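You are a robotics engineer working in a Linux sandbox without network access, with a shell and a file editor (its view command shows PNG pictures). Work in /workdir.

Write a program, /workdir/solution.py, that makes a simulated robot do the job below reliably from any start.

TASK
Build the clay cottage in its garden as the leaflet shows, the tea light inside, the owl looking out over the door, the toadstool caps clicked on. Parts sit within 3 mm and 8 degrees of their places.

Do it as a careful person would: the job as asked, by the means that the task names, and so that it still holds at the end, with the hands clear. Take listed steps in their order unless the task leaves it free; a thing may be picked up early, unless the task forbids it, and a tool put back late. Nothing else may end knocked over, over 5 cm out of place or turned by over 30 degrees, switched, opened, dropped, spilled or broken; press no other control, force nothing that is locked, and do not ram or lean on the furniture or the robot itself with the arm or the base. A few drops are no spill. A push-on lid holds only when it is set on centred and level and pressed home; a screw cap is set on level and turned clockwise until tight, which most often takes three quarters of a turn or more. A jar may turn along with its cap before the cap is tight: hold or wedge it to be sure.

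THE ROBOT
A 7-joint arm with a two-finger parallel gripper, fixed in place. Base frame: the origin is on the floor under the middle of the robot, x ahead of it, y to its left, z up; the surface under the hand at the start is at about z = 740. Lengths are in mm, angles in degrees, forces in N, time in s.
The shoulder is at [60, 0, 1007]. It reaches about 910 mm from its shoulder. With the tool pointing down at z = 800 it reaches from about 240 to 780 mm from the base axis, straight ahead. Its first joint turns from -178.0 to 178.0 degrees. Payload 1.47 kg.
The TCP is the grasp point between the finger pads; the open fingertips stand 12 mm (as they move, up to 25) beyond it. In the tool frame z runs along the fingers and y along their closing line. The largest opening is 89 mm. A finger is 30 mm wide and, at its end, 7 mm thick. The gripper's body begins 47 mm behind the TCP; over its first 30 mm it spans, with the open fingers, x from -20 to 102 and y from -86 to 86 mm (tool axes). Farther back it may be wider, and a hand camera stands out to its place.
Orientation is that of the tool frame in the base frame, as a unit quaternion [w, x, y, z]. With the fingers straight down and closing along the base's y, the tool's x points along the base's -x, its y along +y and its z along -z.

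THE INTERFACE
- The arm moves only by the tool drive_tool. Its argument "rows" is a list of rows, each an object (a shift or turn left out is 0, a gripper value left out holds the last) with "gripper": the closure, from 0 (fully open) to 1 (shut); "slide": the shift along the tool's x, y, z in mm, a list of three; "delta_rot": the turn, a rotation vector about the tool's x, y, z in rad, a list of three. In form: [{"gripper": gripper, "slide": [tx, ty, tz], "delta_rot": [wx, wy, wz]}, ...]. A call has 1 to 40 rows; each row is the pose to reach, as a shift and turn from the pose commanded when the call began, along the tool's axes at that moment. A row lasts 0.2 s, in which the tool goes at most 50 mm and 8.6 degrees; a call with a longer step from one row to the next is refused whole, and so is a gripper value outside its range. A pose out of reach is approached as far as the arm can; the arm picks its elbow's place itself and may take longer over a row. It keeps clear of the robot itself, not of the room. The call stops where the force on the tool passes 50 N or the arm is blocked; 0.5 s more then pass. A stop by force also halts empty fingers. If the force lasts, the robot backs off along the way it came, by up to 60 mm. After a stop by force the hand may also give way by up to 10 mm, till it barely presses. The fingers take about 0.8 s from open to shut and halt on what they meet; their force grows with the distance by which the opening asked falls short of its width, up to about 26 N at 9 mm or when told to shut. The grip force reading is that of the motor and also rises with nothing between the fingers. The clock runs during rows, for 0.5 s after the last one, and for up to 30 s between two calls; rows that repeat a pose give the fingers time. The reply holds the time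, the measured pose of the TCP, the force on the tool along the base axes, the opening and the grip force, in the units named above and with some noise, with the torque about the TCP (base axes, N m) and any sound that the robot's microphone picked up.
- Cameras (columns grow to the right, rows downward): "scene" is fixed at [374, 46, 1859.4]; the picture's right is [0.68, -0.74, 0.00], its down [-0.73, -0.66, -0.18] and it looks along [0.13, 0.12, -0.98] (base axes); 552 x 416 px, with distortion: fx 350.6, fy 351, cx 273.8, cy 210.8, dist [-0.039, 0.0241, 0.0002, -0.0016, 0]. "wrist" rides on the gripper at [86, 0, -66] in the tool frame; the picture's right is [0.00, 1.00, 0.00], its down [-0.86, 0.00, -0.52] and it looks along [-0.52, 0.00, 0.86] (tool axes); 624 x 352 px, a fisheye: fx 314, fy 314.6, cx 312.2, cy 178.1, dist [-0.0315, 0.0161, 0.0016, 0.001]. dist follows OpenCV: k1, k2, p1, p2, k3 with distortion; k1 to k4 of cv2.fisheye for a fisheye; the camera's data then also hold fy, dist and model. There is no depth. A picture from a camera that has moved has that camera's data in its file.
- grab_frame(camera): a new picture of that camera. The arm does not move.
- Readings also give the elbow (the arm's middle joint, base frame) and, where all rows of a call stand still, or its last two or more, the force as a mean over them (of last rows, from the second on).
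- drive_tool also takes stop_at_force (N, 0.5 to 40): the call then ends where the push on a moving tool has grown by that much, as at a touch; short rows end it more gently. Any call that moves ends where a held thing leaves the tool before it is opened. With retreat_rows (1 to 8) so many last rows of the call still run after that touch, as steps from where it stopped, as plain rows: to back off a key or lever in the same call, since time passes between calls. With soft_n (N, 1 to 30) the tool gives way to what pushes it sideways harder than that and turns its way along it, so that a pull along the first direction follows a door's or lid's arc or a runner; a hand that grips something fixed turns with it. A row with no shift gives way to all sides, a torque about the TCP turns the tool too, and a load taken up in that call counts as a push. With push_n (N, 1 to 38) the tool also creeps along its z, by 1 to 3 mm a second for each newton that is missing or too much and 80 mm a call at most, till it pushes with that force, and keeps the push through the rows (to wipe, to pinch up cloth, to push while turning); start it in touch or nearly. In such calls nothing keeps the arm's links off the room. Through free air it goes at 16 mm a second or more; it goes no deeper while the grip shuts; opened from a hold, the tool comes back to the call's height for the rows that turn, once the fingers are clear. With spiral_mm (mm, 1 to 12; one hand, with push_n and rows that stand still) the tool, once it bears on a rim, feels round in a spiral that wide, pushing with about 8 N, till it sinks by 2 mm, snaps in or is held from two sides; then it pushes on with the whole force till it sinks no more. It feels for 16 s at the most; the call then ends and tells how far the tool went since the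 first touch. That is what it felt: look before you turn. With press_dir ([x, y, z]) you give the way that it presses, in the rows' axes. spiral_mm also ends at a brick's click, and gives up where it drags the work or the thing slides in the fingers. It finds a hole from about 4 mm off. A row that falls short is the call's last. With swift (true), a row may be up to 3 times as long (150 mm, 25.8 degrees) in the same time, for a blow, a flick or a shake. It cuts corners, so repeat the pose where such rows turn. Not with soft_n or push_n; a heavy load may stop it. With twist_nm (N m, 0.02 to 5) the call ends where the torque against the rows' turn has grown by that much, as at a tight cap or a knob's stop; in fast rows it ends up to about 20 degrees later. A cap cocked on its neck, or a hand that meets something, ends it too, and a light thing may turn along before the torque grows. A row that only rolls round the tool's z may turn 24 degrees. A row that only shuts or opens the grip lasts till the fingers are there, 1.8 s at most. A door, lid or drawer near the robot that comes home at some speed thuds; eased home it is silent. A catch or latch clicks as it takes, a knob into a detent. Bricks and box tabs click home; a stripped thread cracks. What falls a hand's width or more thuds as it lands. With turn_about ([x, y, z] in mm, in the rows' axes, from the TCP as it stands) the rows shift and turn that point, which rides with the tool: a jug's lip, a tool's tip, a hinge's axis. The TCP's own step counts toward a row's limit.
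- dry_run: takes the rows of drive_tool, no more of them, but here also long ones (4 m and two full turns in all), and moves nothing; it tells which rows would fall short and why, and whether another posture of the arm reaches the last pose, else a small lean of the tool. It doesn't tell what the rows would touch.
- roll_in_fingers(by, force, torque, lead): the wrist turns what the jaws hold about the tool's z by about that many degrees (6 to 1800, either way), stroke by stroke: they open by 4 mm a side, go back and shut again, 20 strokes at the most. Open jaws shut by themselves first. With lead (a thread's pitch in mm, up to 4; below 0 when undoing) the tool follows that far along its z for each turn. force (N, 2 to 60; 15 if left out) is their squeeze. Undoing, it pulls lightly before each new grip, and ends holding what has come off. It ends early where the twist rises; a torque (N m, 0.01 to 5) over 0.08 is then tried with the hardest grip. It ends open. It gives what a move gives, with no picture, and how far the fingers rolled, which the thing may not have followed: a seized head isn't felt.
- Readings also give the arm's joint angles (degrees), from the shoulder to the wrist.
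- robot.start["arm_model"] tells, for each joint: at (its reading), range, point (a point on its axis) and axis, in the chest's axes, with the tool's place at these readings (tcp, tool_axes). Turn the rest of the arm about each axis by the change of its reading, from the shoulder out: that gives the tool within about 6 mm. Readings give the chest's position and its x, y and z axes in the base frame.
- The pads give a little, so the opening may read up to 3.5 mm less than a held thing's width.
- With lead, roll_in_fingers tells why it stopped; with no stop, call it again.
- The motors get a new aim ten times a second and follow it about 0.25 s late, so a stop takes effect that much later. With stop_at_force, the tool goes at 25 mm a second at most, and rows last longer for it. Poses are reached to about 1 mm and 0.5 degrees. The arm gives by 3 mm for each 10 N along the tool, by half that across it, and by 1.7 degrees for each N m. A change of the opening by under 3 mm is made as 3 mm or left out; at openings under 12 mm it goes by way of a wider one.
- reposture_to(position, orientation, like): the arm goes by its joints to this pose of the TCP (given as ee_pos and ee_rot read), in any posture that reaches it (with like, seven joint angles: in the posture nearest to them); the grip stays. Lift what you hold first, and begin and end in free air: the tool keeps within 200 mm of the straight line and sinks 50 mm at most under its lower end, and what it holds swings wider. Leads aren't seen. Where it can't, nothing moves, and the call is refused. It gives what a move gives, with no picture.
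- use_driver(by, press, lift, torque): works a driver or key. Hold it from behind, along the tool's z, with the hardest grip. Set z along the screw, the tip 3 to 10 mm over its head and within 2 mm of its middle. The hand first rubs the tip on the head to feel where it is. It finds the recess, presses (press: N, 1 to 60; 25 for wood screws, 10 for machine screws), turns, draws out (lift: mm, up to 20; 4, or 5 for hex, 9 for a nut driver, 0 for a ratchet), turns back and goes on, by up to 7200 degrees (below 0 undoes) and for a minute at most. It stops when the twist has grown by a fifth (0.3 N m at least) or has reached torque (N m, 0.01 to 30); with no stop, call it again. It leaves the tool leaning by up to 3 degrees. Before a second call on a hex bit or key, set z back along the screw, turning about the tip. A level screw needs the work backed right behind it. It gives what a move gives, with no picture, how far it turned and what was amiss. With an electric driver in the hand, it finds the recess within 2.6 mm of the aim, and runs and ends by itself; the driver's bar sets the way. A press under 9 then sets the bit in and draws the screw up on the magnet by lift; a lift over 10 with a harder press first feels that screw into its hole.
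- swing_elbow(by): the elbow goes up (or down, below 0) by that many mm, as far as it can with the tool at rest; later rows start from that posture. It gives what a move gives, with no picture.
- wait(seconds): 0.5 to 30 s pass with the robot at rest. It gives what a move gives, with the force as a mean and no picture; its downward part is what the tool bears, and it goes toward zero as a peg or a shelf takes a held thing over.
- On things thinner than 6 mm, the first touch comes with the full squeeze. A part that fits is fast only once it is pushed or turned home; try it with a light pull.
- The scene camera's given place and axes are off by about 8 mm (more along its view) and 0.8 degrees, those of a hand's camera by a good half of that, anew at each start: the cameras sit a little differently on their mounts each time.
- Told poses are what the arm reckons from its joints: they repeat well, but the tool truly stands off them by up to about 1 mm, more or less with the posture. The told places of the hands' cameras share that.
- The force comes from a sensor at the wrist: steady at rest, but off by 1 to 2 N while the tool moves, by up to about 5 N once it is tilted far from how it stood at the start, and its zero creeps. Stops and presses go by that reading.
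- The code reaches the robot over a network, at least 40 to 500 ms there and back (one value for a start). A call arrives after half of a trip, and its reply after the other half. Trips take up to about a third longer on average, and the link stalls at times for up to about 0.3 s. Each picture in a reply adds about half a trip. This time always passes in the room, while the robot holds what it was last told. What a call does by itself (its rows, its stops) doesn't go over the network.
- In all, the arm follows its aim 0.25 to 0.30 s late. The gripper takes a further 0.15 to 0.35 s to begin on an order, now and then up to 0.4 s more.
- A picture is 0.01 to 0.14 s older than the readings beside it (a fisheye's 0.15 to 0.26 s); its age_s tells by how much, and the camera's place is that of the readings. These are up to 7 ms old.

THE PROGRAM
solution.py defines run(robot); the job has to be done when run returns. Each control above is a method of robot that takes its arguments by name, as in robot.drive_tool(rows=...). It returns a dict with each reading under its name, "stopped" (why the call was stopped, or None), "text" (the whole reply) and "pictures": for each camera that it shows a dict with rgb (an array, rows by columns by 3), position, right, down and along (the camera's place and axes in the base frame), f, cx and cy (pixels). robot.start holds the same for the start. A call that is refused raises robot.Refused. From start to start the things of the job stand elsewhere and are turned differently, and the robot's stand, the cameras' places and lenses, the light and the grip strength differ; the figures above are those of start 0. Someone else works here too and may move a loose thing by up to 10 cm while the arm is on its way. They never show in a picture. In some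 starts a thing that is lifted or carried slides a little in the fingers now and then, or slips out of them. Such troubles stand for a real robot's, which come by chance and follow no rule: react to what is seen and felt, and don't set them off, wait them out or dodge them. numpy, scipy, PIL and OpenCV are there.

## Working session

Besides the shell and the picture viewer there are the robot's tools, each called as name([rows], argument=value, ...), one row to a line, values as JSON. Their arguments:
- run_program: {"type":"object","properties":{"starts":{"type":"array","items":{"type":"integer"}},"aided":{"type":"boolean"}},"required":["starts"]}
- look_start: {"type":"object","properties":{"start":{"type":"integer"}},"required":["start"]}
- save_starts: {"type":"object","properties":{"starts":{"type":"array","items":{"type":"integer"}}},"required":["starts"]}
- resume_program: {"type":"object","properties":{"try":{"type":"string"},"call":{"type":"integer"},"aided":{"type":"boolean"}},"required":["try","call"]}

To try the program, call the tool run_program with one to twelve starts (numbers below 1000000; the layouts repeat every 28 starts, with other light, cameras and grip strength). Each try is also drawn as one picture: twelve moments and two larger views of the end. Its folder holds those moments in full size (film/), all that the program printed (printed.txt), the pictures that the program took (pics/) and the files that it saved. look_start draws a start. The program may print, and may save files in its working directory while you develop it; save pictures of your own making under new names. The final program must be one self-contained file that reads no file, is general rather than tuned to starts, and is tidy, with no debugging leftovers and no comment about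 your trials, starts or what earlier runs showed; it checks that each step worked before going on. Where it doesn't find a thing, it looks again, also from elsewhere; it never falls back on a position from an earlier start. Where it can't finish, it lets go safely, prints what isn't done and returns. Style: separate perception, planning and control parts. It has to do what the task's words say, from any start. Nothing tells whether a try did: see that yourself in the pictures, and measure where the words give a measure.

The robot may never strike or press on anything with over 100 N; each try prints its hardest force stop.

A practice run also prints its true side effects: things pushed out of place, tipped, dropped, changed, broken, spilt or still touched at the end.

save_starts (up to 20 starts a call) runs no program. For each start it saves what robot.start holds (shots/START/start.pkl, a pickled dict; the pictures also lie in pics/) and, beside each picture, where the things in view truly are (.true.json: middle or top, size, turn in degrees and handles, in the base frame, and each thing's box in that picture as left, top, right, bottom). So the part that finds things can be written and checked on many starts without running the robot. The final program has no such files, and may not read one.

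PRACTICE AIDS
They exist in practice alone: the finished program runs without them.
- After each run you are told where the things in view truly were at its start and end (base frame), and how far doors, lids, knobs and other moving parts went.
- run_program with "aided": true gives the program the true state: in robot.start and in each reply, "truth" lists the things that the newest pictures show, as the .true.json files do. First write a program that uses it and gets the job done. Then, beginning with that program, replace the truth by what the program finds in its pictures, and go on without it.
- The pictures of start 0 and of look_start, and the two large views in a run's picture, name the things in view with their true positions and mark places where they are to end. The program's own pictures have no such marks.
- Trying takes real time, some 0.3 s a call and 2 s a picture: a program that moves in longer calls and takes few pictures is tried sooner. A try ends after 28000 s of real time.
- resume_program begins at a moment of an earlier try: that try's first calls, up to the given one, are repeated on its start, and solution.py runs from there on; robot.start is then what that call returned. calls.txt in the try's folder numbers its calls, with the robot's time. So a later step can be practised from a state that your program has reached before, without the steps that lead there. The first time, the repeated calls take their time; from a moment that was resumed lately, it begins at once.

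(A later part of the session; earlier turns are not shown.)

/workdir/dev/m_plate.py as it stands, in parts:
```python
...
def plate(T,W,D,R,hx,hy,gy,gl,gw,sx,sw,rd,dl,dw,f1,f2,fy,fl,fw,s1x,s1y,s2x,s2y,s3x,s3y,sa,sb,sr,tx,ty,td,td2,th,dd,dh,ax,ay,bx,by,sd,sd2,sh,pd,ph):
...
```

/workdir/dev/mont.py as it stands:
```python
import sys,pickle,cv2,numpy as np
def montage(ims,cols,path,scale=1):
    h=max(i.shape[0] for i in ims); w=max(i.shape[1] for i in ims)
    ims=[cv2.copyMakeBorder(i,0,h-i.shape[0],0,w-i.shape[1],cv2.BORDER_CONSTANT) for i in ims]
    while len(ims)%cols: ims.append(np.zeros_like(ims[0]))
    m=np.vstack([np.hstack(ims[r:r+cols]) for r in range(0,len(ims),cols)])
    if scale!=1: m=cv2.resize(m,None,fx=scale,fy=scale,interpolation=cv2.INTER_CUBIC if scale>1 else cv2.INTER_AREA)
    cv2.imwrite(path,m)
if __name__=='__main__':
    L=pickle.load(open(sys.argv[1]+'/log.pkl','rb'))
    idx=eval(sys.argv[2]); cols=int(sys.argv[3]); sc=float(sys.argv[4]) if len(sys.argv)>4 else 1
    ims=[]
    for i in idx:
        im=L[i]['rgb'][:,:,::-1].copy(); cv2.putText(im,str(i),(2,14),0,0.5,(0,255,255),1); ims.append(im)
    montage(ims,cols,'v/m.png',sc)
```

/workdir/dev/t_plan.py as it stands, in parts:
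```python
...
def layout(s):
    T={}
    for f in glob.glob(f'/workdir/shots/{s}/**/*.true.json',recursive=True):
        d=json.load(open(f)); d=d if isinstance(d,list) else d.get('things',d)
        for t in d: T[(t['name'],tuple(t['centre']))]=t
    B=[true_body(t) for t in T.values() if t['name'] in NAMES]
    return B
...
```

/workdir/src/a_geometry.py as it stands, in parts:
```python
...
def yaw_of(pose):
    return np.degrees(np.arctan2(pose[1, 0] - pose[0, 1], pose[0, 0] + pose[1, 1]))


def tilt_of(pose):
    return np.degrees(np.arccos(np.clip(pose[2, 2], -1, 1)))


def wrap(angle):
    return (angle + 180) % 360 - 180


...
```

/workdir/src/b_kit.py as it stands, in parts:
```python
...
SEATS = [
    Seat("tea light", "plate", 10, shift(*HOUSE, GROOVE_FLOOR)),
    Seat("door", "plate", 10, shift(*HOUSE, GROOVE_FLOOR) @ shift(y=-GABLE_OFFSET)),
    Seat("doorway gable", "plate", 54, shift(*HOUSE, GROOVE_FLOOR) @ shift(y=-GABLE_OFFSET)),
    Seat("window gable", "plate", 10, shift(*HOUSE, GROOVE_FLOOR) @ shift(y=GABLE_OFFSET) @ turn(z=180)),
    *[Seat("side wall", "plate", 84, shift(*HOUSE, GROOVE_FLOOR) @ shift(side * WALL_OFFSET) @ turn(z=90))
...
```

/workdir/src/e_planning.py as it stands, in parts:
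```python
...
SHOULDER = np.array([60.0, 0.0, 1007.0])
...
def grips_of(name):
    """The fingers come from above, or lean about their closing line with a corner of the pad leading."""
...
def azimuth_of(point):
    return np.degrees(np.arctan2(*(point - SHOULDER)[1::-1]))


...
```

```bash
cd /workdir && cat src/c_vision.py src/d_search.py
```

```text
# ======================================================================================
# Perception: cameras, and fitting the shapes to the edges in their pictures.
# ======================================================================================

# Brightness and two colour differences; the latter weigh more, since shade leaves them alone.
COLOUR_AXES = np.array([[0.5, 0.5, 0.5], [1.2, -1.2, 0.0], [0.6, 0.6, -1.2]], np.float32)
PROFILE_STEP = 0.5
CELL = 2.0


@dataclass(eq=False)
class Body:
    """A shape at a pose in the base frame, with the bodies that stand on it."""
    name: str
    shape: Shape
    pose: np.ndarray
    riders: list = field(default_factory=list)

    @property
    def middle(self):
        return apply(self.pose, self.shape.middle)

    def at(self, pose):
        return Body(self.name, self.shape, pose)

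    def move_to(self, pose):
        for rider in self.riders:
            rider.move_to(pose @ inverse(self.pose) @ rider.pose)
        self.pose = pose
        self.__dict__.pop("relief", None)

    def with_riders(self):
        return [self] + [body for rider in self.riders for body in rider.with_riders()]

    def distance(self, points):
        return self.shape.distance(apply(inverse(self.pose), points))

    def relief(self):
        """The first cell of the table's grid under the body, and the body's heights from there on."""
        corners = apply(self.pose, self.shape.corners)[:, :2] / CELL
        first, last = np.floor(corners.min(0)).astype(int), np.ceil(corners.max(0)).astype(int)
        cells = np.mgrid[first[0]:last[0] + 1, first[1]:last[1] + 1].reshape(2, -1).T
        eye = self.middle + (0, 0, 1e6)
        rays = unit(np.c_[cells * CELL, np.full(len(cells), TABLE_Z)] - eye) @ self.pose[:3, :3]
        depth = np.concatenate([self.shape.cast(apply(inverse(self.pose), eye), some)[0]
                                for some in np.array_split(rays, len(rays) // 2000 + 1)])
        return first, np.maximum(eye[2] - depth, 0).astype(np.float32).reshape(last - first + 1)


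class View:
    """A picture with its camera, and the bodies of the hand that stand in its way."""

    def __init__(self, picture, correction=np.eye(4), hand=()):
        self.rgb = picture["rgb"].astype(np.float32)
        self.size = np.array(self.rgb.shape[1::-1])
        self.told = shift(*picture["position"])
        axes = np.array([picture["right"], picture["down"], picture["along"]], float).T
        self.told[:3, :3] = Rotation.from_matrix(axes).as_matrix()
        self.pose = self.told @ correction
        self.focal = np.array([picture["f"], picture.get("fy", picture["f"])])
        self.centre = np.array([picture["cx"], picture["cy"]])
        self.dist = np.array(picture.get("dist", np.zeros(5)), float)
        self.fisheye = picture.get("model") == "fisheye"
        self.hand = list(hand)
        self.features = cv2.GaussianBlur(self.rgb @ COLOUR_AXES.T, (0, 0), 0.6)

    @property
    def eye(self):
        return self.pose[:3, 3]

    def project(self, points):
        """The pixels of points in the base frame."""
        p = apply(inverse(self.pose), points)
        if self.fisheye:
            radius = np.hypot(p[..., 0], p[..., 1]) + 1e-9
            angle = np.arctan2(radius, p[..., 2])
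            flat = p[..., :2] * (angle * np.polyval(np.r_[self.dist[::-1], 1], angle ** 2) / radius)[..., None]
        else:
            k1, k2, p1, p2, k3 = self.dist
            x, y = (np.clip(p[..., i] / np.maximum(p[..., 2], 1), -2, 2) for i in (0, 1))
            r2 = x * x + y * y
            scale = 1 + r2 * (k1 + r2 * (k2 + r2 * k3))
            flat = np.stack([x * scale + 2 * p1 * x * y + p2 * (r2 + 2 * x * x),
                             y * scale + 2 * p2 * x * y + p1 * (r2 + 2 * y * y)], -1)
        return flat * self.focal + self.centre

    def rays(self, pixels):
        """The directions, in the base frame, in which pixels look."""
        flat = ((np.asarray(pixels, float) - self.centre) / self.focal).reshape(-1, 1, 2)
        undistort = cv2.fisheye.undistortPoints if self.fisheye else cv2.undistortPoints
        flat = undistort(flat, np.eye(3), self.dist).reshape(-1, 2)
        return unit(np.c_[flat, np.ones(len(flat))]) @ self.pose[:3, :3].T

    def shows(self, pixels, margin=2):
        inside = ((pixels >= margin) & (pixels <= self.size - 1 - margin)).all(-1)
        if self.fisheye:
            inside &= np.linalg.norm((pixels - self.centre) / self.focal, axis=-1) < 1.03
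        return inside

    def cast(self, rays, bodies):
        """For each ray: the distance, colour and index of the first body that it meets (-1: the table)."""
        depth, owner = np.full(len(rays), np.inf), np.full(len(rays), -1)
        colour = np.tile(np.array(TABLE_COLOUR, float), (len(rays), 1))
        for index, body in enumerate(list(bodies) + self.hand):
            towards = body.middle - self.eye
            near = np.flatnonzero(towards @ towards - np.maximum(rays @ towards, 0) ** 2 < body.shape.radius ** 2)
            if len(near):
                reach, face = body.shape.cast(apply(inverse(body.pose), self.eye), rays[near] @ body.pose[:3, :3])
                first = reach < depth[near]
                near, face = near[first], face[first]
                upward = body.shape.planes[face, :3] @ body.pose[2, :3]
                depth[near], owner[near] = reach[first], index
                colour[near] = body.shape.colours[face] * (0.58 + 0.42 * upward)[:, None]
        return depth, colour, owner


def sample(image, pixels):
    """Interpolates an image at a table of pixels."""
    pixels = pixels.astype(np.float32)
    return cv2.remap(image, pixels[..., 0], pixels[..., 1], cv2.INTER_LINEAR, borderMode=cv2.BORDER_REPLICATE)


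class Edges:
    """The edges that a body should show in a view, and how well the picture bears them out nearby."""

    def __init__(self, view, body, others, reach, frame, most=450):
        self.view = view
        points, tangents = body.shape.edges_from(apply(inverse(body.pose), view.eye))
        world = apply(body.pose, points)
        pixels = view.project(world)
        along = view.project(world + 0.1 * tangents @ body.pose[:3, :3].T) - pixels
        pixel_size = np.linalg.norm(world - view.eye, axis=1) / view.focal[0]
        keep = np.flatnonzero(view.shows(pixels, 3) & (np.linalg.norm(along, axis=1) * pixel_size > 0.025))
        keep = keep[::max(1, len(keep) // (2 * most))]
        normals = unit(along[keep])[:, ::-1] * (1, -1)
        contrast = np.zeros((0, 3))
        if len(keep):
            contrast = self._expected_contrast(world[keep], pixels[keep], normals, body, others)
        clear = np.linalg.norm(contrast, axis=1) > 14
        keep = keep[clear]
        self.points, self.pixels, self.normals = apply(inverse(frame), world[keep]), pixels[keep], normals[clear]
        self.offsets = np.arange(-reach, reach + PROFILE_STEP / 2, PROFILE_STEP)
        self.response = self._response(unit(contrast[clear])) if len(keep) else np.zeros((0, len(self.offsets)))
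        level = max(np.median(view.features[::8, ::8, 0]), 40.0)
        self.strength = self.response / (self.response + 0.035 * level)

    def __len__(self):
        return len(self.points)

    def _expected_contrast(self, world, pixels, normals, body, others):
        """The step in colour across each edge; zero where it is hidden or borders on the hand."""
        view, bodies = self.view, [body] + list(others)
        distance = np.linalg.norm(world - view.eye, axis=1)
        before, after = (view.cast(view.rays(pixels + side * 0.6 * normals), bodies) for side in (-1, 1))
        own = [(owner == 0) & (np.abs(depth - distance) < 7) for depth, _, owner in (before, after)]
        free = [(depth > distance - 7) & (owner < len(bodies)) for depth, _, owner in (before, after)]
        return (after[1] - before[1]) @ COLOUR_AXES.T * ((own[0] | own[1]) & free[0] & free[1])[:, None]

    def _response(self, contrast):
        """The slope of the picture across each edge, in the expected sense."""
        offsets = np.r_[self.offsets[0] - PROFILE_STEP, self.offsets, self.offsets[-1] + PROFILE_STEP]
        across = self.pixels[:, None] + offsets[:, None] * self.normals[:, None]
        along = (self.normals[:, ::-1] * (1, -1))[:, None]
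        colours = sum(sample(self.view.features, across + k * along) for k in (-1.2, 0, 1.2)) / 3
        profile = (colours * contrast[:, None]).sum(2)
        return np.maximum(profile[:, 2:] - profile[:, :-2], 0) / (2 * PROFILE_STEP)

    def offset_at(self, pose):
        """How far across its edge each point lies when the body is at a pose."""
        return ((self.view.project(apply(pose, self.points)) - self.pixels) * self.normals).sum(1)

    def slopes(self, pose):
        """The change of those offsets with each of the six numbers of a step of the body."""
        here = self.offset_at(pose)
        return np.stack([(self.offset_at(pose @ step(0.05 * e)) - here) / 0.05 for e in np.eye(6)], 1)

    def match(self, offsets, tolerance):
        """The distance from each offset to the best edge of the picture near it, and that edge's strength."""
        r = self.response
        peak = (r[:, 1:-1] >= r[:, :-2]) & (r[:, 1:-1] > r[:, 2:])
        closeness = np.exp(-0.5 * ((self.offsets[1:-1] - offsets[:, None]) / tolerance) ** 2)
        best = (peak * np.sqrt(r[:, 1:-1]) * closeness).argmax(1)
        rows = np.arange(len(r))
        a, b, c = (r[rows, best + k] for k in range(3))
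        found = self.offsets[best + 1] + PROFILE_STEP * np.clip((a - c) / (2 * (a - 2 * b + c) - 1e-9), -1, 1)
        return found - offsets, self.strength[rows, best + 1] * peak[rows, best]

    def weighted_match(self, pose, tolerance):
        error, strength = self.match(self.offset_at(pose), tolerance)
        return error, strength ** 2 / (1 + (error / (0.6 * tolerance)) ** 2) ** 2


@dataclass
class Fit:
    """A pose, the share of the expected edges that the pictures bear out, and how many there are."""
    pose: np.ndarray
    score: float
    count: int


def search_pose(edge_sets, pose, spans):
    """The best pose on a grid that reaches as far as spans along the six numbers of a step."""
    slopes = [edges.slopes(pose) for edges in edge_sets]
    speed = np.sqrt((np.vstack(slopes) ** 2).mean(0)) + 1e-6
    counts = np.minimum(np.ceil(np.array(spans) * speed / 0.8), 12).astype(int)
    grid = np.array(list(itertools.product(*[np.linspace(-s, s, 2 * n + 1) for s, n in zip(spans, counts)])))
    total = np.zeros(len(grid))
    for edges, slope in zip(edge_sets, slopes):
        rows = np.arange(0, len(edges), max(1, sum(map(len, edge_sets)) // 350))
        table = ndimage.gaussian_filter1d(edges.strength[rows] ** 2, 1.0, axis=1)
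        table[:, [0, -1]] = 0
        index = np.rint((grid @ slope[rows].T - edges.offsets[0]) / PROFILE_STEP).astype(int)
        total += table[np.arange(len(rows)), np.clip(index, 0, table.shape[1] - 1)].sum(1)
    return pose @ step(grid[total.argmax()])


def refine_pose(edge_sets, pose, prior, sigmas, tolerances):
    """Least squares on the matched edges, held to a prior pose by sigmas for the six numbers of a step."""
    stiffness = np.diag(1 / np.maximum(sigmas, 1e-3) ** 2)
    for tolerance in tolerances:
        normal, gradient = stiffness.copy(), stiffness @ difference(pose, prior)
        for edges in edge_sets:
            error, weight = edges.weighted_match(pose, tolerance)
            slope = edges.slopes(pose)
            normal += slope.T @ (slope * weight[:, None])
            gradient += slope.T @ (weight * error)
        pose = pose @ step(np.linalg.solve(normal, gradient))
    return pose


def fit_body(views, body, others, sigmas, spans=None, frame=None):
    """Fits a body to views, starting at its pose; with spans, a search of that reach comes first.

    Sigmas and spans count along the axes of frame, or else along those of the body.
    """
    frame = body.pose if frame is None else frame
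    local = inverse(frame) @ body.pose

    def edges_at(at, reach):
        return [edges for edges in (Edges(view, body.at(at @ local), others, reach, at) for view in views) if len(edges)]

    pose, edge_sets = frame, []
    if spans is not None:
        nearest = min(np.linalg.norm(body.middle - view.eye) for view in views)
        travel = np.linalg.norm(spans[:3]) + np.radians(max(spans[3:])) * body.shape.radius
        edge_sets = edges_at(pose, min(np.ceil(travel * views[0].focal[0] / nearest) + 2, 45))
        if edge_sets:
            pose = search_pose(edge_sets, pose, spans)
    for tolerances in ((2.5, 2.0, 1.5), (1.5, 1.2, 1.0), (1.0, 1.0)):
        edge_sets = edges_at(pose, 5)
        if not edge_sets:
            return Fit(body.pose, 0.0, 0)
        pose = refine_pose(edge_sets, pose, frame, sigmas, tolerances)
    error, strength = np.hstack([edges.match(edges.offset_at(pose), 1.0) for edges in edge_sets])
    return Fit(pose @ local, float(np.mean((np.abs(error) < 0.8) & (strength > 0.4))), len(error))


def calibrate_camera(views, body):
    """Finds together how the hand's camera sits on its mount and where a body is, from many sides of it."""
    fits = [(view, fit_body([view], body, [], (20, 20, 10, 1, 1, 5), (18, 18, 9, 0, 0, 0))) for view in views]
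    fits = [(view, fit) for view, fit in fits if fit.score > 0.5 and fit.count > 150]
    matrix = np.vstack([np.c_[view.told[:3, :3], -np.eye(3)[:, :2]] for view, _ in fits] + [0.02 * np.eye(5)])
    wanted = np.concatenate([(body.pose - fit.pose)[:3, 3] for _, fit in fits] + [np.zeros(5)])
    first = np.linalg.lstsq(matrix, wanted, rcond=None)[0]
    correction, pose = shift(*first[:3]), shift(*first[3:]) @ body.pose
    sigmas = np.array([8, 8, 8, 0.8, 0.8, 0.8, 30, 30, 0.1, 0.02, 0.02, 10])
    for tolerance in (4.0, 3.0, 2.0, 1.5, 1.0, 1.0):
        normal = np.diag(1 / sigmas ** 2)
        gradient = normal @ np.r_[difference(correction, np.eye(4)), difference(pose, on_table(*pose[:2, 3], yaw_of(pose)))]
        for view, _ in fits:
            view.pose = view.told @ correction
            edges = Edges(view, body.at(pose), [], 8, pose)
            error, weight = edges.weighted_match(pose, tolerance)
            weight *= 30 / len(edges)
            moved = [view.pose @ step(-0.05 * e) @ inverse(view.pose) @ pose for e in np.eye(6)]
            slope = np.c_[np.stack([edges.offset_at(m) / 0.05 for m in moved], 1), edges.slopes(pose)]
            normal += slope.T @ (slope * weight[:, None])
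            gradient += slope.T @ (weight * error)
        delta = np.linalg.solve(normal, gradient)
        correction, pose = correction @ step(delta[:6]), pose @ step(delta[6:])
    for view in views:
        view.pose = view.told @ correction
    return correction, pose

# ======================================================================================
# Perception: finding things by their colours and outlines.
# ======================================================================================

TONE_AXES = np.array([[1 / 3, 1, 0], [1 / 3, -1, -1], [1 / 3, 0, 1]], np.float32)
ON_TABLE = (20, 20, 0.3, 0.1, 0.1, 20)


def tone_of(rgb):
    """Brightness and two colour ratios, as logarithms."""
    return np.log(np.asarray(rgb, np.float32) + 8) @ TONE_AXES


def likeness(deviation, darker, brighter, hue):
    light = deviation[..., 0] / np.where(deviation[..., 0] < 0, darker, brighter)
    return np.exp(-0.5 * (light ** 2 + (deviation[..., 1:] ** 2).sum(-1) / hue ** 2))


def table_tone(views, plate):
    """The tone of the table around the plate."""
    around = np.mgrid[-190:191:8, -160:161:8, 0:1].reshape(3, -1).T
    around = apply(plate.pose, around[plate.shape.distance(around) > 15])
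    tones = []
    for view in views:
        pixels = view.project(around)
        tones.append(tone_of(sample(view.rgb, pixels[None])[0])[view.shows(pixels)])
    return np.median(np.vstack(tones), 0)


class ColourMap:
    """Which pixels of a view show bare table, and which show a colour of the kit."""

    def __init__(self, view, table):
        self.view = view
        tones = tone_of(cv2.GaussianBlur(view.rgb, (0, 0), 0.6)) - table
        weight = likeness(tones, 0.25, 0.2, 0.06)[..., None].astype(np.float32)
        spread = cv2.blur(cv2.blur(np.dstack([tones * weight, weight]), (41, 41)), (41, 41))
        self.tones = tones - spread[..., :3] / (spread[..., 3:] + 0.02)
        self.table = likeness(self.tones, 0.4, 0.11, 0.045)
        self.bare = self.table / (self.table + 0.05)
        self.shares = {}

    def share(self, colour):
        """For each pixel, the chance that it shows this colour."""
        if colour not in self.shares:
            tone = tone_of(colour) - tone_of(TABLE_COLOUR)
            alike = likeness(self.tones - tone, 0.5, 0.3, 0.05 + 0.17 * np.hypot(*tone[1:]))
            self.shares[colour] = (alike / (alike + self.table + 0.05)).astype(np.float32)
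        return self.shares[colour]

    def spots(self, body, others, most):
        """Poses for a body that bring it onto the patches of its main colour that the other bodies don't explain."""
        view = self.view
        colour, anchor, size = main_colour(body)
        sigma = np.clip(0.25 * size * view.focal[0] / (view.eye[2] - anchor[2]), 1.5, 25)
        share = cv2.GaussianBlur(self.share(colour), (0, 0), sigma)
        surround = cv2.GaussianBlur(self.bare, (0, 0), 2.5 * sigma + 3)
        rows, columns = np.nonzero((share == ndimage.maximum_filter(share, int(4 * sigma))) & (share > 0.2))
        if not len(rows):
            return []
        pixels = np.c_[columns, rows]
        rays = view.rays(pixels)
        points = view.eye + rays * (anchor[2] - view.eye[2]) / np.minimum(rays[:, 2:], -0.1)
        owner = view.cast(rays, others)[2]
        unexplained = [k < 0 or k < len(others) and main_colour(others[k])[0] != colour for k in owner]
        merit = share[rows, columns] * (0.1 + surround[rows, columns]) * view.shows(pixels) * unexplained
        merit *= np.hypot(*(points - SHOULDER)[:, :2].T) < 1200
        return [shift(*points[k] - anchor) @ body.pose for k in np.argsort(-merit)[:most] if merit[k] > 0.03]

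    def match(self, body, others, slide=0):
        """How well a body's colours match, with none of them around it, after the best shift of up to slide pixels."""
        view = self.view
        corners = view.project(apply(body.pose, body.shape.corners))
        low, high = corners.min(0), corners.max(0)
        stride = max(1, int(np.sqrt(np.prod(high - low + 8)) / 32))
        first, last = (low - 5 * stride).astype(int), (high + 5 * stride).astype(int)
        grid = np.mgrid[first[0]:last[0] + 1:stride, first[1]:last[1] + 1:stride].transpose(1, 2, 0)
        pixels = grid.reshape(-1, 2)
        rays = view.rays(pixels)
        reach, face = body.shape.cast(apply(inverse(body.pose), view.eye), rays @ body.pose[:3, :3])
        depth = view.cast(rays, others)[0]
        covered, shown = np.isfinite(reach), view.shows(pixels, 0)
        gap = ndimage.distance_transform_edt(~covered.reshape(grid.shape[:2])).ravel()
        inside, around = covered & (reach < depth) & shown, (gap > 1.2) & (gap < 4.5) & np.isinf(depth) & shown
        if inside.sum() < max(0.4 * covered.sum(), 8):
            return None, np.zeros(3)
        steps = np.arange(-3, 4) * slide / 3 if slide else [0]
        moves = np.array(list(itertools.product(steps, steps)))

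        def total(image, chosen):
            return sample(image, pixels[chosen] + moves[:, None]).sum(1) if chosen.any() else 0

        colours = body.shape.colours[face]
        filled = sum(total(self.share(tuple(colour)), inside & (colours == colour).all(1))
                     for colour in np.unique(colours[inside], axis=0)) / inside.sum()
        count = around.sum() + 1
        score = (filled * (1 - total(self.share(main_colour(body)[0]), around) / count) ** 2
                 * (0.25 + 0.75 * (total(self.bare, around) + 1) / count))
        here, there = view.rays(view.project(body.middle) + [(0, 0), moves[score.argmax()]])
        return score.max(), (body.middle - view.eye)[2] * (there / there[2] - here / here[2])


def main_colour(body):
    """The colour that most of a body shows from above, the middle of that area, and its width."""
    colour, middle, width = top_view(body.name, tuple(body.pose[2, :3].round(1)))
    return colour, apply(body.pose, middle), width


@functools.lru_cache
def top_view(name, up):
    shape = SHAPES[name]
    across = np.linalg.svd([up])[2][1:]
    steps = np.linspace(-shape.radius, shape.radius, 60)
    eye = shape.middle + 1e5 * np.array(up)
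    rays = unit(shape.middle + np.array(list(itertools.product(steps, steps))) @ across - eye)
    reach, face = shape.cast(eye, rays)
    seen = np.isfinite(reach)
    colours, kind, counts = np.unique(shape.colours[face[seen]], axis=0, return_inverse=True, return_counts=True)
    points = (eye + rays[seen] * reach[seen, None])[kind.ravel() == counts.argmax()]
    return tuple(colours[counts.argmax()]), points.mean(0), np.sqrt(counts.max()) * (steps[1] - steps[0])


@dataclass
class Sighting:
    body: Body
    score: float


def search(name, maps, others, rests=(np.eye(4),), most=4):
    """The likeliest places of a thing that lies on the table in one of the resting poses, best first."""
    guesses = []
    for colour_map, rest in itertools.product(maps, rests):
        start = Body(name, SHAPES[name], shift(z=TABLE_Z) @ rest)
        turns = range(0, SYMMETRY[name] if tilt_of(rest) < 1 else 360, 15 if start.shape.radius > 30 else 30)
        for pose in colour_map.spots(start, others, most):
            anchor = main_colour(start.at(pose))[1]
            slide = 3 + 0.12 * start.shape.radius * colour_map.view.focal[0] / np.linalg.norm(anchor - colour_map.view.eye)
            best = Sighting(None, 0.0)
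            for angle in turns:
                body = start.at(shift(*anchor) @ turn(z=angle) @ shift(*-anchor) @ pose)
                score, move = colour_map.match(body, others, slide)
                if score and score > best.score:
                    best = Sighting(body.at(shift(*move) @ body.pose), score)
            if best.score > 0.12:
                guesses.append(best)
    sightings = []
    for guess in distinct(guesses)[:most + 2]:
        sightings.append(confirm(guess.body, maps, others))
    return distinct(sightings)


def distinct(sightings):
    """The sightings, best first, without those that lie on a better one."""
    kept = []
    for sighting in sorted(sightings, key=lambda sighting: -sighting.score):
        if all(np.linalg.norm(sighting.body.middle - other.body.middle) > 0.7 * other.body.shape.radius for other in kept):
            kept.append(sighting)
    return kept


def confirm(body, maps, others):
    """Fits a guess to the nearest views of it, and scores it by edges and by colours."""
    seeing = [m for m in maps if m.match(body, others)[0] is not None]
    seeing = sorted(seeing, key=lambda m: np.linalg.norm(m.view.eye - body.middle))[:3]
    if not seeing:
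        return Sighting(body, 0.0)
    symmetry = SYMMETRY[body.name]
    about = body.shape.middle * (1, 1, 0)
    turns = range(0, 360, 180 if body.shape.radius > 40 else 30) if symmetry == 360 else [0]
    fits = [fit_body([m.view for m in seeing], body.at(body.pose @ shift(*about) @ turn(z=angle) @ shift(*-about)),
                     others, ON_TABLE, (6, 6, 0, 0, 0, 0 if symmetry == ROUND else 10)) for angle in turns]
    fit = max(fits, key=lambda fit: fit.score)
    body = body.at(fit.pose)
    colours = np.mean([m.match(body, others, 1)[0] or 0.0 for m in seeing])
    return Sighting(body, np.sqrt(fit.score * colours))


def table_plan(maps, image_of, points):
    """The mean, over the views that show them, of the maps' values at a table of points."""
    total, count = np.zeros(points.shape[:-1], np.float32), np.zeros(points.shape[:-1], np.float32)
    for colour_map in maps:
        pixels = colour_map.view.project(points)
        shown = colour_map.view.shows(pixels)
        total += shown * sample(image_of(colour_map), pixels)
        count += shown
    return total / np.maximum(count, 1)


def search_leaflet(maps, others):
    """The leaflet's foot is a straight border of its own length between paper and bare table."""
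    pitch, half = 8, SHAPES["leaflet"].high[0]
    cells = np.mgrid[-500:1300:pitch, -1000:1200:pitch, TABLE_Z:TABLE_Z + 1].transpose(1, 2, 3, 0)[:, :, 0]
    window = np.mgrid[-32:33, -32:33, 0:1].transpose(1, 2, 3, 0)[:, :, 0] * pitch
    paper, bare = table_plan(maps, lambda m: m.share(PAPER), cells), table_plan(maps, lambda m: m.bare, cells)
    strips = [(paper, -half, half, 0, 80), (1 - bare, -half, 40 - half, 0, 40), (1 - bare, half - 40, half, 0, 40),
              (bare, -half, half, -24, 0), (bare, -half - 40, -half, 0, 24), (bare, half, half + 40, 0, 24)]
    guesses = []
    for yaw in range(0, 360, 4):
        x, y, _ = apply(turn(z=-yaw), window).transpose(2, 0, 1)
        score = 1.0
        for image, left, right, front, back in strips:
            kernel = ((x > left) & (x < right) & (y > front) & (y < back)).astype(np.float32)
            score = score * cv2.filter2D(image, -1, kernel / kernel.sum(), borderType=cv2.BORDER_CONSTANT)
        x, y, _ = cells.reshape(-1, 3)[score.argmax()]
        guesses.append(Sighting(Body("leaflet", SHAPES["leaflet"], on_table(x, y, yaw)), score.max()))
    sightings = []
    for guess in distinct(guesses)[:3]:
        fit = fit_body([m.view for m in maps], guess.body, others, ON_TABLE, (24, 10, 0, 0, 0, 4))
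        sightings.append(Sighting(guess.body.at(fit.pose), fit.score * min(1.0, 5 * guess.score)))
    return distinct(sightings)
```

```bash
cd /workdir && cat dev/hook.py dev/rl.py dev/lib.py dev/t_plan.py; cat /tmp/q.py; ls runs; ls shots/8 shots/8/pics
```

```text
# ---- development hooks (not part of the final program)
import pickle as _pickle, time as _time, traceback as _tb
np.set_printoptions(precision=2, suppress=True, linewidth=200)
_LOG = {"views": [], "fits": [], "moves": []}
_OUT = open("notes.txt", "w")
_STATE = {"calls": 0, "t": 0}
def note(*a):
    print("[%d]" % _STATE["calls"], *a, file=_OUT, flush=True)
class _Spy:
    def __init__(self, robot):
        self._r = robot; self.start = robot.start; self.Refused = robot.Refused
    def __getattr__(self, name):
        f = getattr(self._r, name)
        def call(**k):
            o = f(**k); _STATE["calls"] += 1
            if name == "grab_frame":
                _LOG["views"].append(dict(o["pictures"]["wrist"], truth=o.get("truth"), call=_STATE["calls"]))
            else:
                _LOG["moves"].append((_STATE["calls"], name, k, {x: y for x, y in o.items() if x not in ("pictures", "truth")}))
            return o
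        return call
_fit_body = fit_body
_view = Camera.view
def _v(self):
    v = _view(self); v.index = len(_LOG["views"]) - 1
    _LOG["views"][-1].update(opening=self.arm.opening, tool=self.arm.pose.copy(), correction=self.correction.copy()); return v
Camera.view = _v
def fit_body(views, body, others, sigmas, spans=None, frame=None):
    f = _fit_body(views, body, others, sigmas, spans, frame)
    if len(views) == 1:
        _LOG["fits"].append(dict(view=views[0].index, name=body.name, pose=body.pose, others=[(o.name, o.pose) for o in others],
                                 hand=[(o.name, o.pose) for o in views[0].hand[1:]], sigmas=sigmas, spans=spans, frame=frame, fit=f.pose, score=f.score, count=f.count))
    return f
_run = run
def run(robot):
    t = _time.process_time()
    try:
        _run(_Spy(robot))
    except Exception:
        note(_tb.format_exc()); print(_tb.format_exc()[-600:])
    finally:
        note("cpu %.0f s" % (_time.process_time() - t))
        _pickle.dump(_LOG, open("log.pkl", "wb"))
exec(open('/workdir/dev/lib.py').read())
class Run:
    def __init__(s,d):
        s.L=pickle.load(open(f'/workdir/runs/{d}/log.pkl','rb')); s.fits=s.L['fits']; s.views=s.L['views']; s.moves=s.L['moves']
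    def view(s,i,hand=()):
        p=s.views[i]; v=View(p,p['correction'])
        v.hand=[Body('fingers',Shape(*[(b,HOLE) for b in finger_solids(p['opening'])],spacing=50),p['tool'])]+[Body(n,SHAPES[n],P) for n,P in hand]
        v.tool=p['tool']; return v
    def get(s,k):
        f=s.fits[k]; return s.view(f['view'],f['hand']),Body(f['name'],SHAPES[f['name']],f['fit']),[Body(n,SHAPES[n],P) for n,P in f['others']],f
    def at(s,call,name=None):
        return [k for k,f in enumerate(s.fits) if s.views[f['view']]['call']==call and name in(None,f['name'])]
    def show(s,ks,cols=4,scale=2,path='v/m.png',pad=20):
        ims=[]
        for k in ks:
            v,b,o,f=s.get(k); im=overlay(v,[b],o,scale=scale,pad=pad); cv2.putText(im,'%d %.2f'%(s.views[f['view']]['call'],f['score']),(2,14),0,0.5,(0,255,0),1); ims.append(im)
        montage(ims,cols,'/workdir/'+path)
def pose_of(o):
    P=shift(*o['ee_pos']); P[:3,:3]=Rotation.from_quat(np.roll(o['ee_rot'],-1)).as_matrix(); return P
import pickle,sys,time,json,glob
sys.path.insert(0,'/workdir/dev')
from mont import montage
for _f in sorted(glob.glob('/workdir/src/*.py')): exec(compile(open(_f).read(),_f,'exec'))
np.set_printoptions(precision=2,suppress=True,linewidth=170)
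NAMES={'garden plate':'plate','electric tea light':'tea light','cottage door':'door','doorway gable':'doorway gable','cottage side wall':'side wall','window gable':'window gable','cottage roof':'roof','chimney':'chimney','chimney pot':'chimney pot','little owl':'owl','large fir tier':'large tier','medium fir tier':'medium tier','small fir tier':'small tier','picket fence':'fence'}
def true_body(t):
    n=NAMES[t['name']]; P=shift(t['centre'][0],t['centre'][1],t['foot_top_z'][0])@turn(z=t['yaw'])
    if 'gable' in n: P=P@shift(y=-2.4)
    return Body(n,SHAPES[n],P)
def overlay(v,bodies,others=(),scale=3,pad=12,gamma=0.8):
    E=[Edges(v,b,[o for o in list(bodies)+list(others) if o is not b],5,b.pose,most=3000) for b in bodies]
    px=np.vstack([e.pixels for e in E])
    if not len(px): return np.zeros((10,10,3),np.uint8)
    lo=np.maximum(px.min(0)-pad,0).astype(int); hi=np.minimum(px.max(0)+pad,v.size).astype(int)
    im=(255*(v.rgb[lo[1]:hi[1],lo[0]:hi[0],::-1]/255)**gamma).astype(np.uint8)
    im=cv2.resize(im,None,fx=scale,fy=scale,interpolation=cv2.INTER_CUBIC)
    for e,b in zip(E,bodies):
        if not len(e): continue
        er,st=e.match(e.offset_at(b.pose),1.0)
        for p,a,s in zip(e.pixels,er,st):
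            c=(0,255,255) if abs(a)<0.8 and s>0.4 else (255,0,255)
            cv2.circle(im,tuple((((p-lo+0.5)*scale-0.5)*16).astype(int)),14,c,-1,cv2.LINE_AA,4)
    return im
exec(open('/workdir/dev/lib.py').read())
def layout(s):
    T={}
    for f in glob.glob(f'/workdir/shots/{s}/**/*.true.json',recursive=True):
        d=json.load(open(f)); d=d if isinstance(d,list) else d.get('things',d)
        for t in d: T[(t['name'],tuple(t['centre']))]=t
    B=[true_body(t) for t in T.values() if t['name'] in NAMES]
    return B
if __name__=='__main__':
  for s in eval(sys.argv[1]):
    B=layout(s); out=[]; t=time.time()
    host={'plate':[b for b in B if b.name=='plate'][0]}; done=[]
    az=azimuth_of(host['plate'].middle)
    for seat in SEATS:
        tgt=host[seat.host].pose@seat.pose
        parts=[b for b in B if b.name==seat.name and b not in done]
        if not parts:
            p=from_polar(-75,450,740,0,0,0)[:3,3]; parts=[Body('cap',SHAPES['cap'],on_table(*p[:2]))]; B+=parts
        res=[]
        for part in parts:
            T=Terrain([b for b in B if b is not part]); tr=plan_transfer(part,[tgt],seat.depth,T,(0,3,-3,6,-6) if part.pose[2,3]>743 else (0,))
            res.append((tr.cost if tr else 1e9,tr,part,T))
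        c,tr,part,T=min(res,key=lambda r:r[0])
        r=np.linalg.norm(part.pose[:2,3]-SHOULDER[:2])
        if c>5.9:
            st=plan_staging(part,[from_polar(a,450,740,0,0,0)[:3,3] for a in (-80,110)],tgt,seat.depth,T,(0,))
            out.append((f'{seat.name}:NONE r{r:.0f}' if tr is None else f'{seat.name}:{tr.cost:.0f}(l{180-tilt_of(tr.grip.tool):.0f} w{tr.grip.width:.0f} t{tr.tip} r{r:.0f})')+(' st%.0f l%.0f'%(st.cost,180-tilt_of(st.grip.tool)) if st else ' NOSTAGE'))
        B.remove(part); host[seat.name]=part.at(tgt); B.append(host[seat.name]); done.append(B[-1])
        if seat.clicks:
            pp=plan_press(B[-1],Terrain(B[:-1])); 
            if pp is None or 180-tilt_of(pp)>1: out.append('press %s'%(None if pp is None else round(180-tilt_of(pp))))
    print(s,'%.0fs'%(time.time()-t),'; '.join(out),flush=True)
exec(open('/workdir/dev/t_plan.py').read().split("if __name__")[0])
for s in (8,22,4,5,9,15,27):
  B=layout(s); plate=[b for b in B if b.name=='plate'][0]; host={'plate':plate}; W=[plate]
  for seat in SEATS[:-4]:
    host[seat.name]=Body(seat.name,SHAPES[seat.name],host[seat.host].pose@seat.pose); W.append(host[seat.name])
  caps=[Body('cap',SHAPES['cap'],plate.pose@x.pose) for x in SEATS[-4:-2]]
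  F=[Body('fence',SHAPES['fence'],plate.pose@x.pose) for x in SEATS[-2:]]
  for k in (0,1):
   tgt=F[k].pose
   for nm,WW in (('caps',W+caps),('caps+fence',W+caps+[F[1-k]]))[k:]:
    T=Terrain(WW); res=[]
    for g in grips_of('fence'):
      poses=np.array([p@g.tool for p in alike('fence',tgt)])
      c=pose_costs(poses,18,T,hand_points(g.opening(RELEASE_GAP)))
      res.append((c.min()+g.cost,g.width,g.depth,g.tool[0,3],g.tool[1,3],round(180-tilt_of(g.tool)),T.room(poses,hand_points(g.opening(RELEASE_GAP)))[c.argmin()],Posture(poses).twist[c.argmin()].round()))
    print(s,k,nm,'r%.0f'%np.hypot(*(tgt[:2,3]-SHOULDER[:2])),[tuple(np.round(r,1).tolist()) for r in sorted(res)[:3]])
002_start1
004_start1
005_start20
006_start12
006_start20
006_start5
006_start7
007_start7
008_start7
009_start7
010_start7
011_start7
012_start7
013_start6
014_start6
015_start6
shots/8:
pics
start.pkl

shots/8/pics:
000_scene.json
000_scene.png
000_scene.true.json
000_wrist.json
000_wrist.png
000_wrist.true.json
```

```bash
cd /workdir && python3 /tmp/q.py 2>&1 | cut -c1-330; cat > /tmp/q2.py <<'E'
exec(open('/workdir/dev/t_plan.py').read().split("if __name__")[0])
for s in range(28):
  B=layout(s); plate=[b for b in B if b.name=='plate'][0]
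  az=azimuth_of(plate.middle)
  print(s,'plate r%.0f az%.0f relyaw %.0f'%(np.hypot(*(plate.pose[:2,3]-SHOULDER[:2])),az,wrap(yaw_of(plate.pose)-az)), [round(np.hypot(*((plate.pose@x.pose)[:2,3]-SHOULDER[:2]))) for x in SEATS[-2:]])
print([(g.width,round(g.depth),round(g.tool[0,3]),round(g.tool[1,3]),round(180-tilt_of(g.tool))) for g in grips_of('fence')])
E
python3 /tmp/q2.py
```

```text
8 0 caps r711 [(inf, 5.8, 24.0, -27.7, 0.0, 48.0, 0.0, 88.0), (inf, 5.8, 24.0, -26.5, 0.0, 16.0, 0.0, 101.0), (inf, 5.8, 24.0, -26.2, 0.0, 40.0, 0.0, 91.0)]
8 0 caps+fence r711 [(inf, 5.8, 24.0, -27.7, 0.0, 48.0, 0.0, 88.0), (inf, 5.8, 24.0, -26.5, 0.0, 16.0, 0.0, 101.0), (inf, 5.8, 24.0, -26.2, 0.0, 40.0, 0.0, 91.0)]
8 1 caps+fence r743 [(4.7, 57.2, 26.0, 0.0, 2.0, 8.0, 6.0, 26.0), (5.1, 57.2, 15.0, -0.0, -2.3, 16.0, 6.0, 28.0), (5.7, 57.2, 15.0, 0.0, 2.7, 8.0, 6.0, 26.0)]
22 0 caps r708 [(inf, 5.8, 24.0, -27.7, 0.0, 48.0, 0.0, 41.0), (inf, 5.8, 24.0, -26.5, 0.0, 16.0, 0.0, 38.0), (inf, 5.8, 24.0, -26.2, 0.0, 40.0, 0.0, 39.0)]
22 0 caps+fence r708 [(inf, 5.8, 24.0, -27.7, 0.0, 48.0, 0.0, 41.0), (inf, 5.8, 24.0, -26.5, 0.0, 16.0, 0.0, 38.0), (inf, 5.8, 24.0, -26.2, 0.0, 40.0, 0.0, 39.0)]
22 1 caps+fence r646 [(1.1, 57.2, 26.0, -0.0, -0.0, 0.0, 12.0, -44.0), (1.5, 57.2, 26.0, -0.0, -0.7, 3.0, 12.0, -43.0), (2.1, 57.2, 26.0, -0.0, -2.0, 8.0, 12.0, -42.0)]
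4 0 caps r597 [(3.2, 57.2, 26.0, -0.0, -4.6, 16.0, 12.0, 61.0), (4.1, 57.2, 26.0, -0.0, -2.2, 24.0, 12.0, 59.0), (4.2, 57.2, 15.0, 0.0, 2.3, 16.0, 12.0, 61.0)]
4 0 caps+fence r597 [(3.2, 57.2, 26.0, -0.0, -4.6, 16.0, 12.0, 61.0), (4.2, 57.2, 15.0, -0.0, -2.7, 8.0, 6.0, 63.0), (4.3, 57.2, 26.0, -0.0, -13.6, 16.0, 12.0, 60.0)]
4 1 caps+fence r676 [(1.2, 57.2, 26.0, -0.0, -0.0, 0.0, 12.0, 68.0), (2.2, 57.2, 15.0, -0.0, -0.0, 0.0, 12.0, 68.0), (2.4, 5.8, 24.0, -12.9, 0.0, 3.0, 12.0, -21.0)]
5 0 caps r448 [(6.5, 57.2, 26.0, -0.0, -4.6, 16.0, 12.0, -180.0), (7.5, 57.2, 26.0, -0.0, -2.2, 24.0, 12.0, -180.0), (7.5, 57.2, 15.0, 0.0, 2.3, 16.0, 12.0, -180.0)]
5 0 caps+fence r448 [(7.5, 57.2, 26.0, -0.0, -4.6, 16.0, 6.0, -180.0), (7.5, 57.2, 15.0, -0.0, -2.7, 8.0, 6.0, -180.0), (7.7, 57.2, 26.0, -0.0, -11.0, 8.0, 6.0, -180.0)]
5 1 caps+fence r456 [(2.1, 5.8, 24.0, -12.9, 0.0, 3.0, 12.0, 76.0), (2.7, 5.8, 24.0, -14.5, 0.0, 8.0, 12.0, 74.0), (2.7, 5.8, 24.0, -12.0, 0.0, 0.0, 6.0, 78.0)]
9 0 caps r419 [(6.1, 57.2, 26.0, -0.0, -4.6, 16.0, 12.0, -177.0), (7.1, 57.2, 26.0, -0.0, -2.2, 24.0, 12.0, -176.0), (7.2, 57.2, 15.0, 0.0, 2.3, 16.0, 12.0, -177.0)]
9 0 caps+fence r419 [(7.1, 57.2, 26.0, -0.0, -4.6, 16.0, 6.0, -177.0), (7.2, 57.2, 15.0, 0.0, 2.3, 16.0, 12.0, -177.0), (7.2, 57.2, 15.0, -0.0, -2.7, 8.0, 6.0, -177.0)]
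9 1 caps+fence r423 [(2.1, 5.8, 24.0, -12.9, 0.0, 3.0, 12.0, 78.0), (2.7, 5.8, 24.0, -14.5, 0.0, 8.0, 12.0, 75.0), (2.7, 5.8, 24.0, -12.0, 0.0, 0.0, 6.0, 79.0)]
15 0 caps r454 [(6.4, 57.2, 26.0, -0.0, -4.6, 16.0, 12.0, 179.0), (7.4, 57.2, 26.0, -0.0, -2.2, 24.0, 12.0, 179.0), (7.4, 57.2, 15.0, 0.0, 2.3, 16.0, 12.0, 179.0)]
15 0 caps+fence r454 [(6.4, 57.2, 26.0, -0.0, -4.6, 16.0, 12.0, 179.0), (7.4, 57.2, 15.0, -0.0, -2.7, 8.0, 6.0, 179.0), (7.6, 57.2, 26.0, -0.0, -11.0, 8.0, 6.0, 179.0)]
15 1 caps+fence r464 [(2.1, 5.8, 24.0, -12.9, 0.0, 3.0, 12.0, 75.0), (2.7, 5.8, 24.0, -14.5, 0.0, 8.0, 12.0, 73.0), (2.7, 5.8, 24.0, -12.0, 0.0, 0.0, 6.0, 77.0)]
27 0 caps r667 [(3.2, 57.2, 26.0, -0.0, -4.6, 16.0, 12.0, -98.0), (4.2, 57.2, 26.0, -0.0, -2.2, 24.0, 12.0, -95.0), (4.2, 57.2, 15.0, 0.0, 2.3, 16.0, 12.0, -99.0)]
27 0 caps+fence r667 [(4.2, 57.2, 26.0, -0.0, -4.6, 16.0, 6.0, -98.0), (4.3, 57.2, 15.0, -0.0, -2.7, 8.0, 6.0, -101.0), (4.4, 57.2, 26.0, -0.0, -11.0, 8.0, 6.0, -100.0)]
27 1 caps+fence r584 [(2.3, 57.2, 26.0, -0.0, -0.0, 0.0, 6.0, -106.0), (2.6, 57.2, 26.0, -0.0, -0.7, 3.0, 6.0, -105.0), (2.6, 57.2, 26.0, 0.0, 0.7, 3.0, 6.0, -107.0)]
0 plate r546 az37 relyaw -11 [479, 565]
1 plate r496 az45 relyaw -89 [425, 423]
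2 plate r466 az41 relyaw -96 [404, 390]
3 plate r596 az35 relyaw 163 [676, 597]
4 plate r625 az32 relyaw 16 [597, 676]
5 plate r525 az42 relyaw -84 [448, 456]
6 plate r553 az43 relyaw -93 [486, 479]
7 plate r501 az34 relyaw 173 [571, 488]
8 plate r664 az50 relyaw 64 [711, 743]
9 plate r494 az41 relyaw -86 [419, 423]
10 plate r521 az7 relyaw 99 [605, 591]
11 plate r586 az30 relyaw -122 [560, 508]
12 plate r589 az63 relyaw 73 [647, 668]
13 plate r517 az41 relyaw -73 [430, 457]
14 plate r454 az15 relyaw -134 [450, 382]
15 plate r533 az44 relyaw -83 [454, 464]
16 plate r421 az33 relyaw -70 [333, 364]
17 plate r517 az27 relyaw -72 [431, 458]
18 plate r609 az51 relyaw -5 [549, 635]
19 plate r460 az32 relyaw 124 [553, 509]
20 plate r410 az2 relyaw 180 [474, 390]
21 plate r567 az35 relyaw -21 [489, 572]
22 plate r616 az49 relyaw 141 [708, 646]
23 plate r389 az16 relyaw 161 [470, 394]
24 plate r610 az43 relyaw -98 [549, 533]
25 plate r570 az59 relyaw -25 [487, 569]
26 plate r466 az24 relyaw 18 [443, 519]
27 plate r634 az41 relyaw -158 [667, 584]
[(5.8, 24, 0, 0, 0), (5.8, 24, 1, 0, 3), (5.8, 24, -1, 0, 3), (5.8, 24, 2, 0, 8), (5.8, 24, -2, 0, 8), (57.2, 26, 0, 0, 0), (57.2, 26, 0, 1, 3), (57.2, 26, 0, -1, 3), (5.8, 24, -12, 0, 0), (5.8, 24, 12, 0, 0), (5.8, 24, -11, 0, 3), (5.8, 24, -13, 0, 3), (5.8, 24, 13, 0, 3), (5.8, 24, 11, 0, 3), (5.8, 24, 6, 0, 16), (5.8, 24, -6, 0, 16), (57.2, 26, 0, 2, 8), (57.2, 26, 0, -2, 8), (57.2, 15, 0, 0, 0), (57.2, 26, 0, -9, 0), (57.2, 26, 0, 9, 0), (57.2, 15, 0, 1, 3), (57.2, 15, 0, -1, 3), (5.8, 24, -10, 0, 8), (5.8, 24, -14, 0, 8), (5.8, 24, 14, 0, 8), (5.8, 24, 10, 0, 8), (57.2, 26, 0, -8, 3), (57.2, 26, 0, -10, 3), (57.2, 26, 0, 10, 3), (57.2, 26, 0, 8, 3), (5.8, 24, -21, 0, 0), (5.8, 24, 21, 0, 0), (57.2, 15, 0, -6, 0), (57.2, 15, 0, 6, 0),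 (5.8, 24, 4, 0, 24), (5.8, 24, -4, 0, 24), (5.8, 24, -20, 0, 3), (5.8, 24, -22, 0, 3), (5.8, 24, 22, 0, 3), (5.8, 24, 20, 0, 3), (57.2, 26, 0, 5, 16), (57.2, 26, 0, -5, 16), (57.2, 15, 0, 3, 8), (57.2, 15, 0, -3, 8), (57.2, 26, 0, -7, 8), (57.2, 26, 0, -11, 8), (57.2, 26, 0, 11, 8), (57.2, 26, 0, 7, 8), (57.2, 15, 0, -5, 3), (57.2, 15, 0, -7, 3), (57.2, 15, 0, 7, 3), (57.2, 15, 0, 5, 3), (5.8, 24, -6, 0, 16), (5.8, 24, -18, 0, 16), (5.8, 24, 18, 0, 16), (5.8, 24, 6, 0, 16), (57.2, 15, 0, -12, 0), (57.2, 15, 0, 12, 0), (5.8, 24, -19, 0, 8), (5.8, 24, -23, 0, 8), (5.8, 24, 23, 0, 8), (5.8, 24, 19, 0, 8), (57.2, 15, 0, -3, 8), (57.2, 15, 0, -9, 8), (57.2, 15, 0, 9, 8), (57.2, 15, 0, 3, 8), (57.2, 15, 0, -11, 3), (57.2, 15, 0, -13, 3), (57.2, 15, 0, 13, 3), (57.2, 15, 0, 11, 3), (5.8, 24, 4, 0, 32), (5.8, 24, -4, 0, 32), (57.2, 26, 0, 2, 24), (57.2, 26, 0, -2, 24), (57.2, 15, 0, -2, 16), (57.2, 15, 0, 2, 16), (57.2, 26, 0, -4, 16), (57.2, 26, 0, -14, 16), (57.2, 26, 0, 14, 16), (57.2, 26, 0, 4, 16), (5.8, 24, -8, 0, 24), (5.8, 24, -16, 0, 24), (5.8, 24, 16, 0, 24), (5.8, 24, 8, 0, 24), (57.2, 15, 0, -9, 8), (57.2, 15, 0, -15, 8), (57.2, 15, 0, 15, 8), (57.2, 15, 0, 9, 8), (5.8, 24, -15, 0, 16), (5.8, 24, -27, 0, 16), (5.8, 24, 27, 0, 16), (5.8, 24, 15, 0, 16), (57.2, 15, 0, -4, 16), (57.2, 15, 0, 4, 16), (5.8, 24, 5, 0, 40), (5.8, 24, -5, 0, 40), (57.2, 26, 0, 2, 32), (57.2, 26, 0, -2, 32), (57.2, 15, 0, -2, 24), (57.2, 15, 0, 2, 24), (57.2, 26, 0, -11, 24), (57.2, 26, 0, 11, 24), (5.8, 24, -8, 0, 32), (5.8, 24, -16, 0, 32), (5.8, 24, 16, 0, 32), (5.8, 24, 8, 0, 32), (57.2, 15, 0, -10, 16), (57.2, 15, 0, 10, 16), (5.8, 24, -17, 0, 24), (5.8, 24, -25, 0, 24), (5.8, 24, 25, 0, 24), (5.8, 24, 17, 0, 24), (57.2, 15, 0, -4, 24), (57.2, 15, 0, 4, 24), (5.8, 24, 7, 0, 48), (5.8, 24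, -7, 0, 48), (57.2, 26, 0, 3, 40), (57.2, 26, 0, -3, 40), (57.2, 15, 0, 0, 32), (57.2, 15, 0, 0, 32), (57.2, 26, 0, -11, 32), (57.2, 26, 0, 11, 32), (5.8, 24, -7, 0, 40), (5.8, 24, -17, 0, 40), (5.8, 24, 17, 0, 40), (5.8, 24, 7, 0, 40), (57.2, 15, 0, -10, 24), (57.2, 15, 0, 10, 24), (5.8, 24, -17, 0, 32), (5.8, 24, -25, 0, 32), (5.8, 24, 25, 0, 32), (5.8, 24, 17, 0, 32), (57.2, 15, 0, -6, 32), (57.2, 15, 0, 6, 32), (57.2, 26, 0, 4, 48), (57.2, 26, 0, -4, 48), (57.2, 15, 0, 2, 40), (57.2, 15, 0, -2, 40), (57.2, 26, 0, -12, 40), (57.2, 26, 0, 12, 40), (5.8, 24, -5, 0, 48), (5.8, 24, -19, 0, 48), (5.8, 24, 19, 0, 48), (5.8, 24, 5, 0, 48), (57.2, 15, 0, -12, 32), (57.2, 15, 0, 12, 32), (5.8, 24, -16, 0, 40), (5.8, 24, -26, 0, 40), (5.8, 24, 26, 0, 40), (5.8, 24, 16, 0, 40), (57.2, 15, 0, -8, 40), (57.2, 15, 0, 8, 40), (57.2, 15, 0, 5, 48), (57.2, 15, 0, -5, 48), (57.2, 26, 0, -13, 48), (57.2, 26, 0, 13, 48), (57.2, 15, 0, -14, 40), (57.2, 15, 0, 14, 40), (5.8, 24, -14, 0, 48), (5.8, 24, -28, 0, 48), (5.8, 24, 28, 0, 48), (5.8, 24, 14, 0, 48), (57.2, 15, 0, -11, 48), (57.2, 15, 0, 11, 48), (57.2, 15, 0, -17, 48), (57.2, 15, 0, 17, 48)]
```

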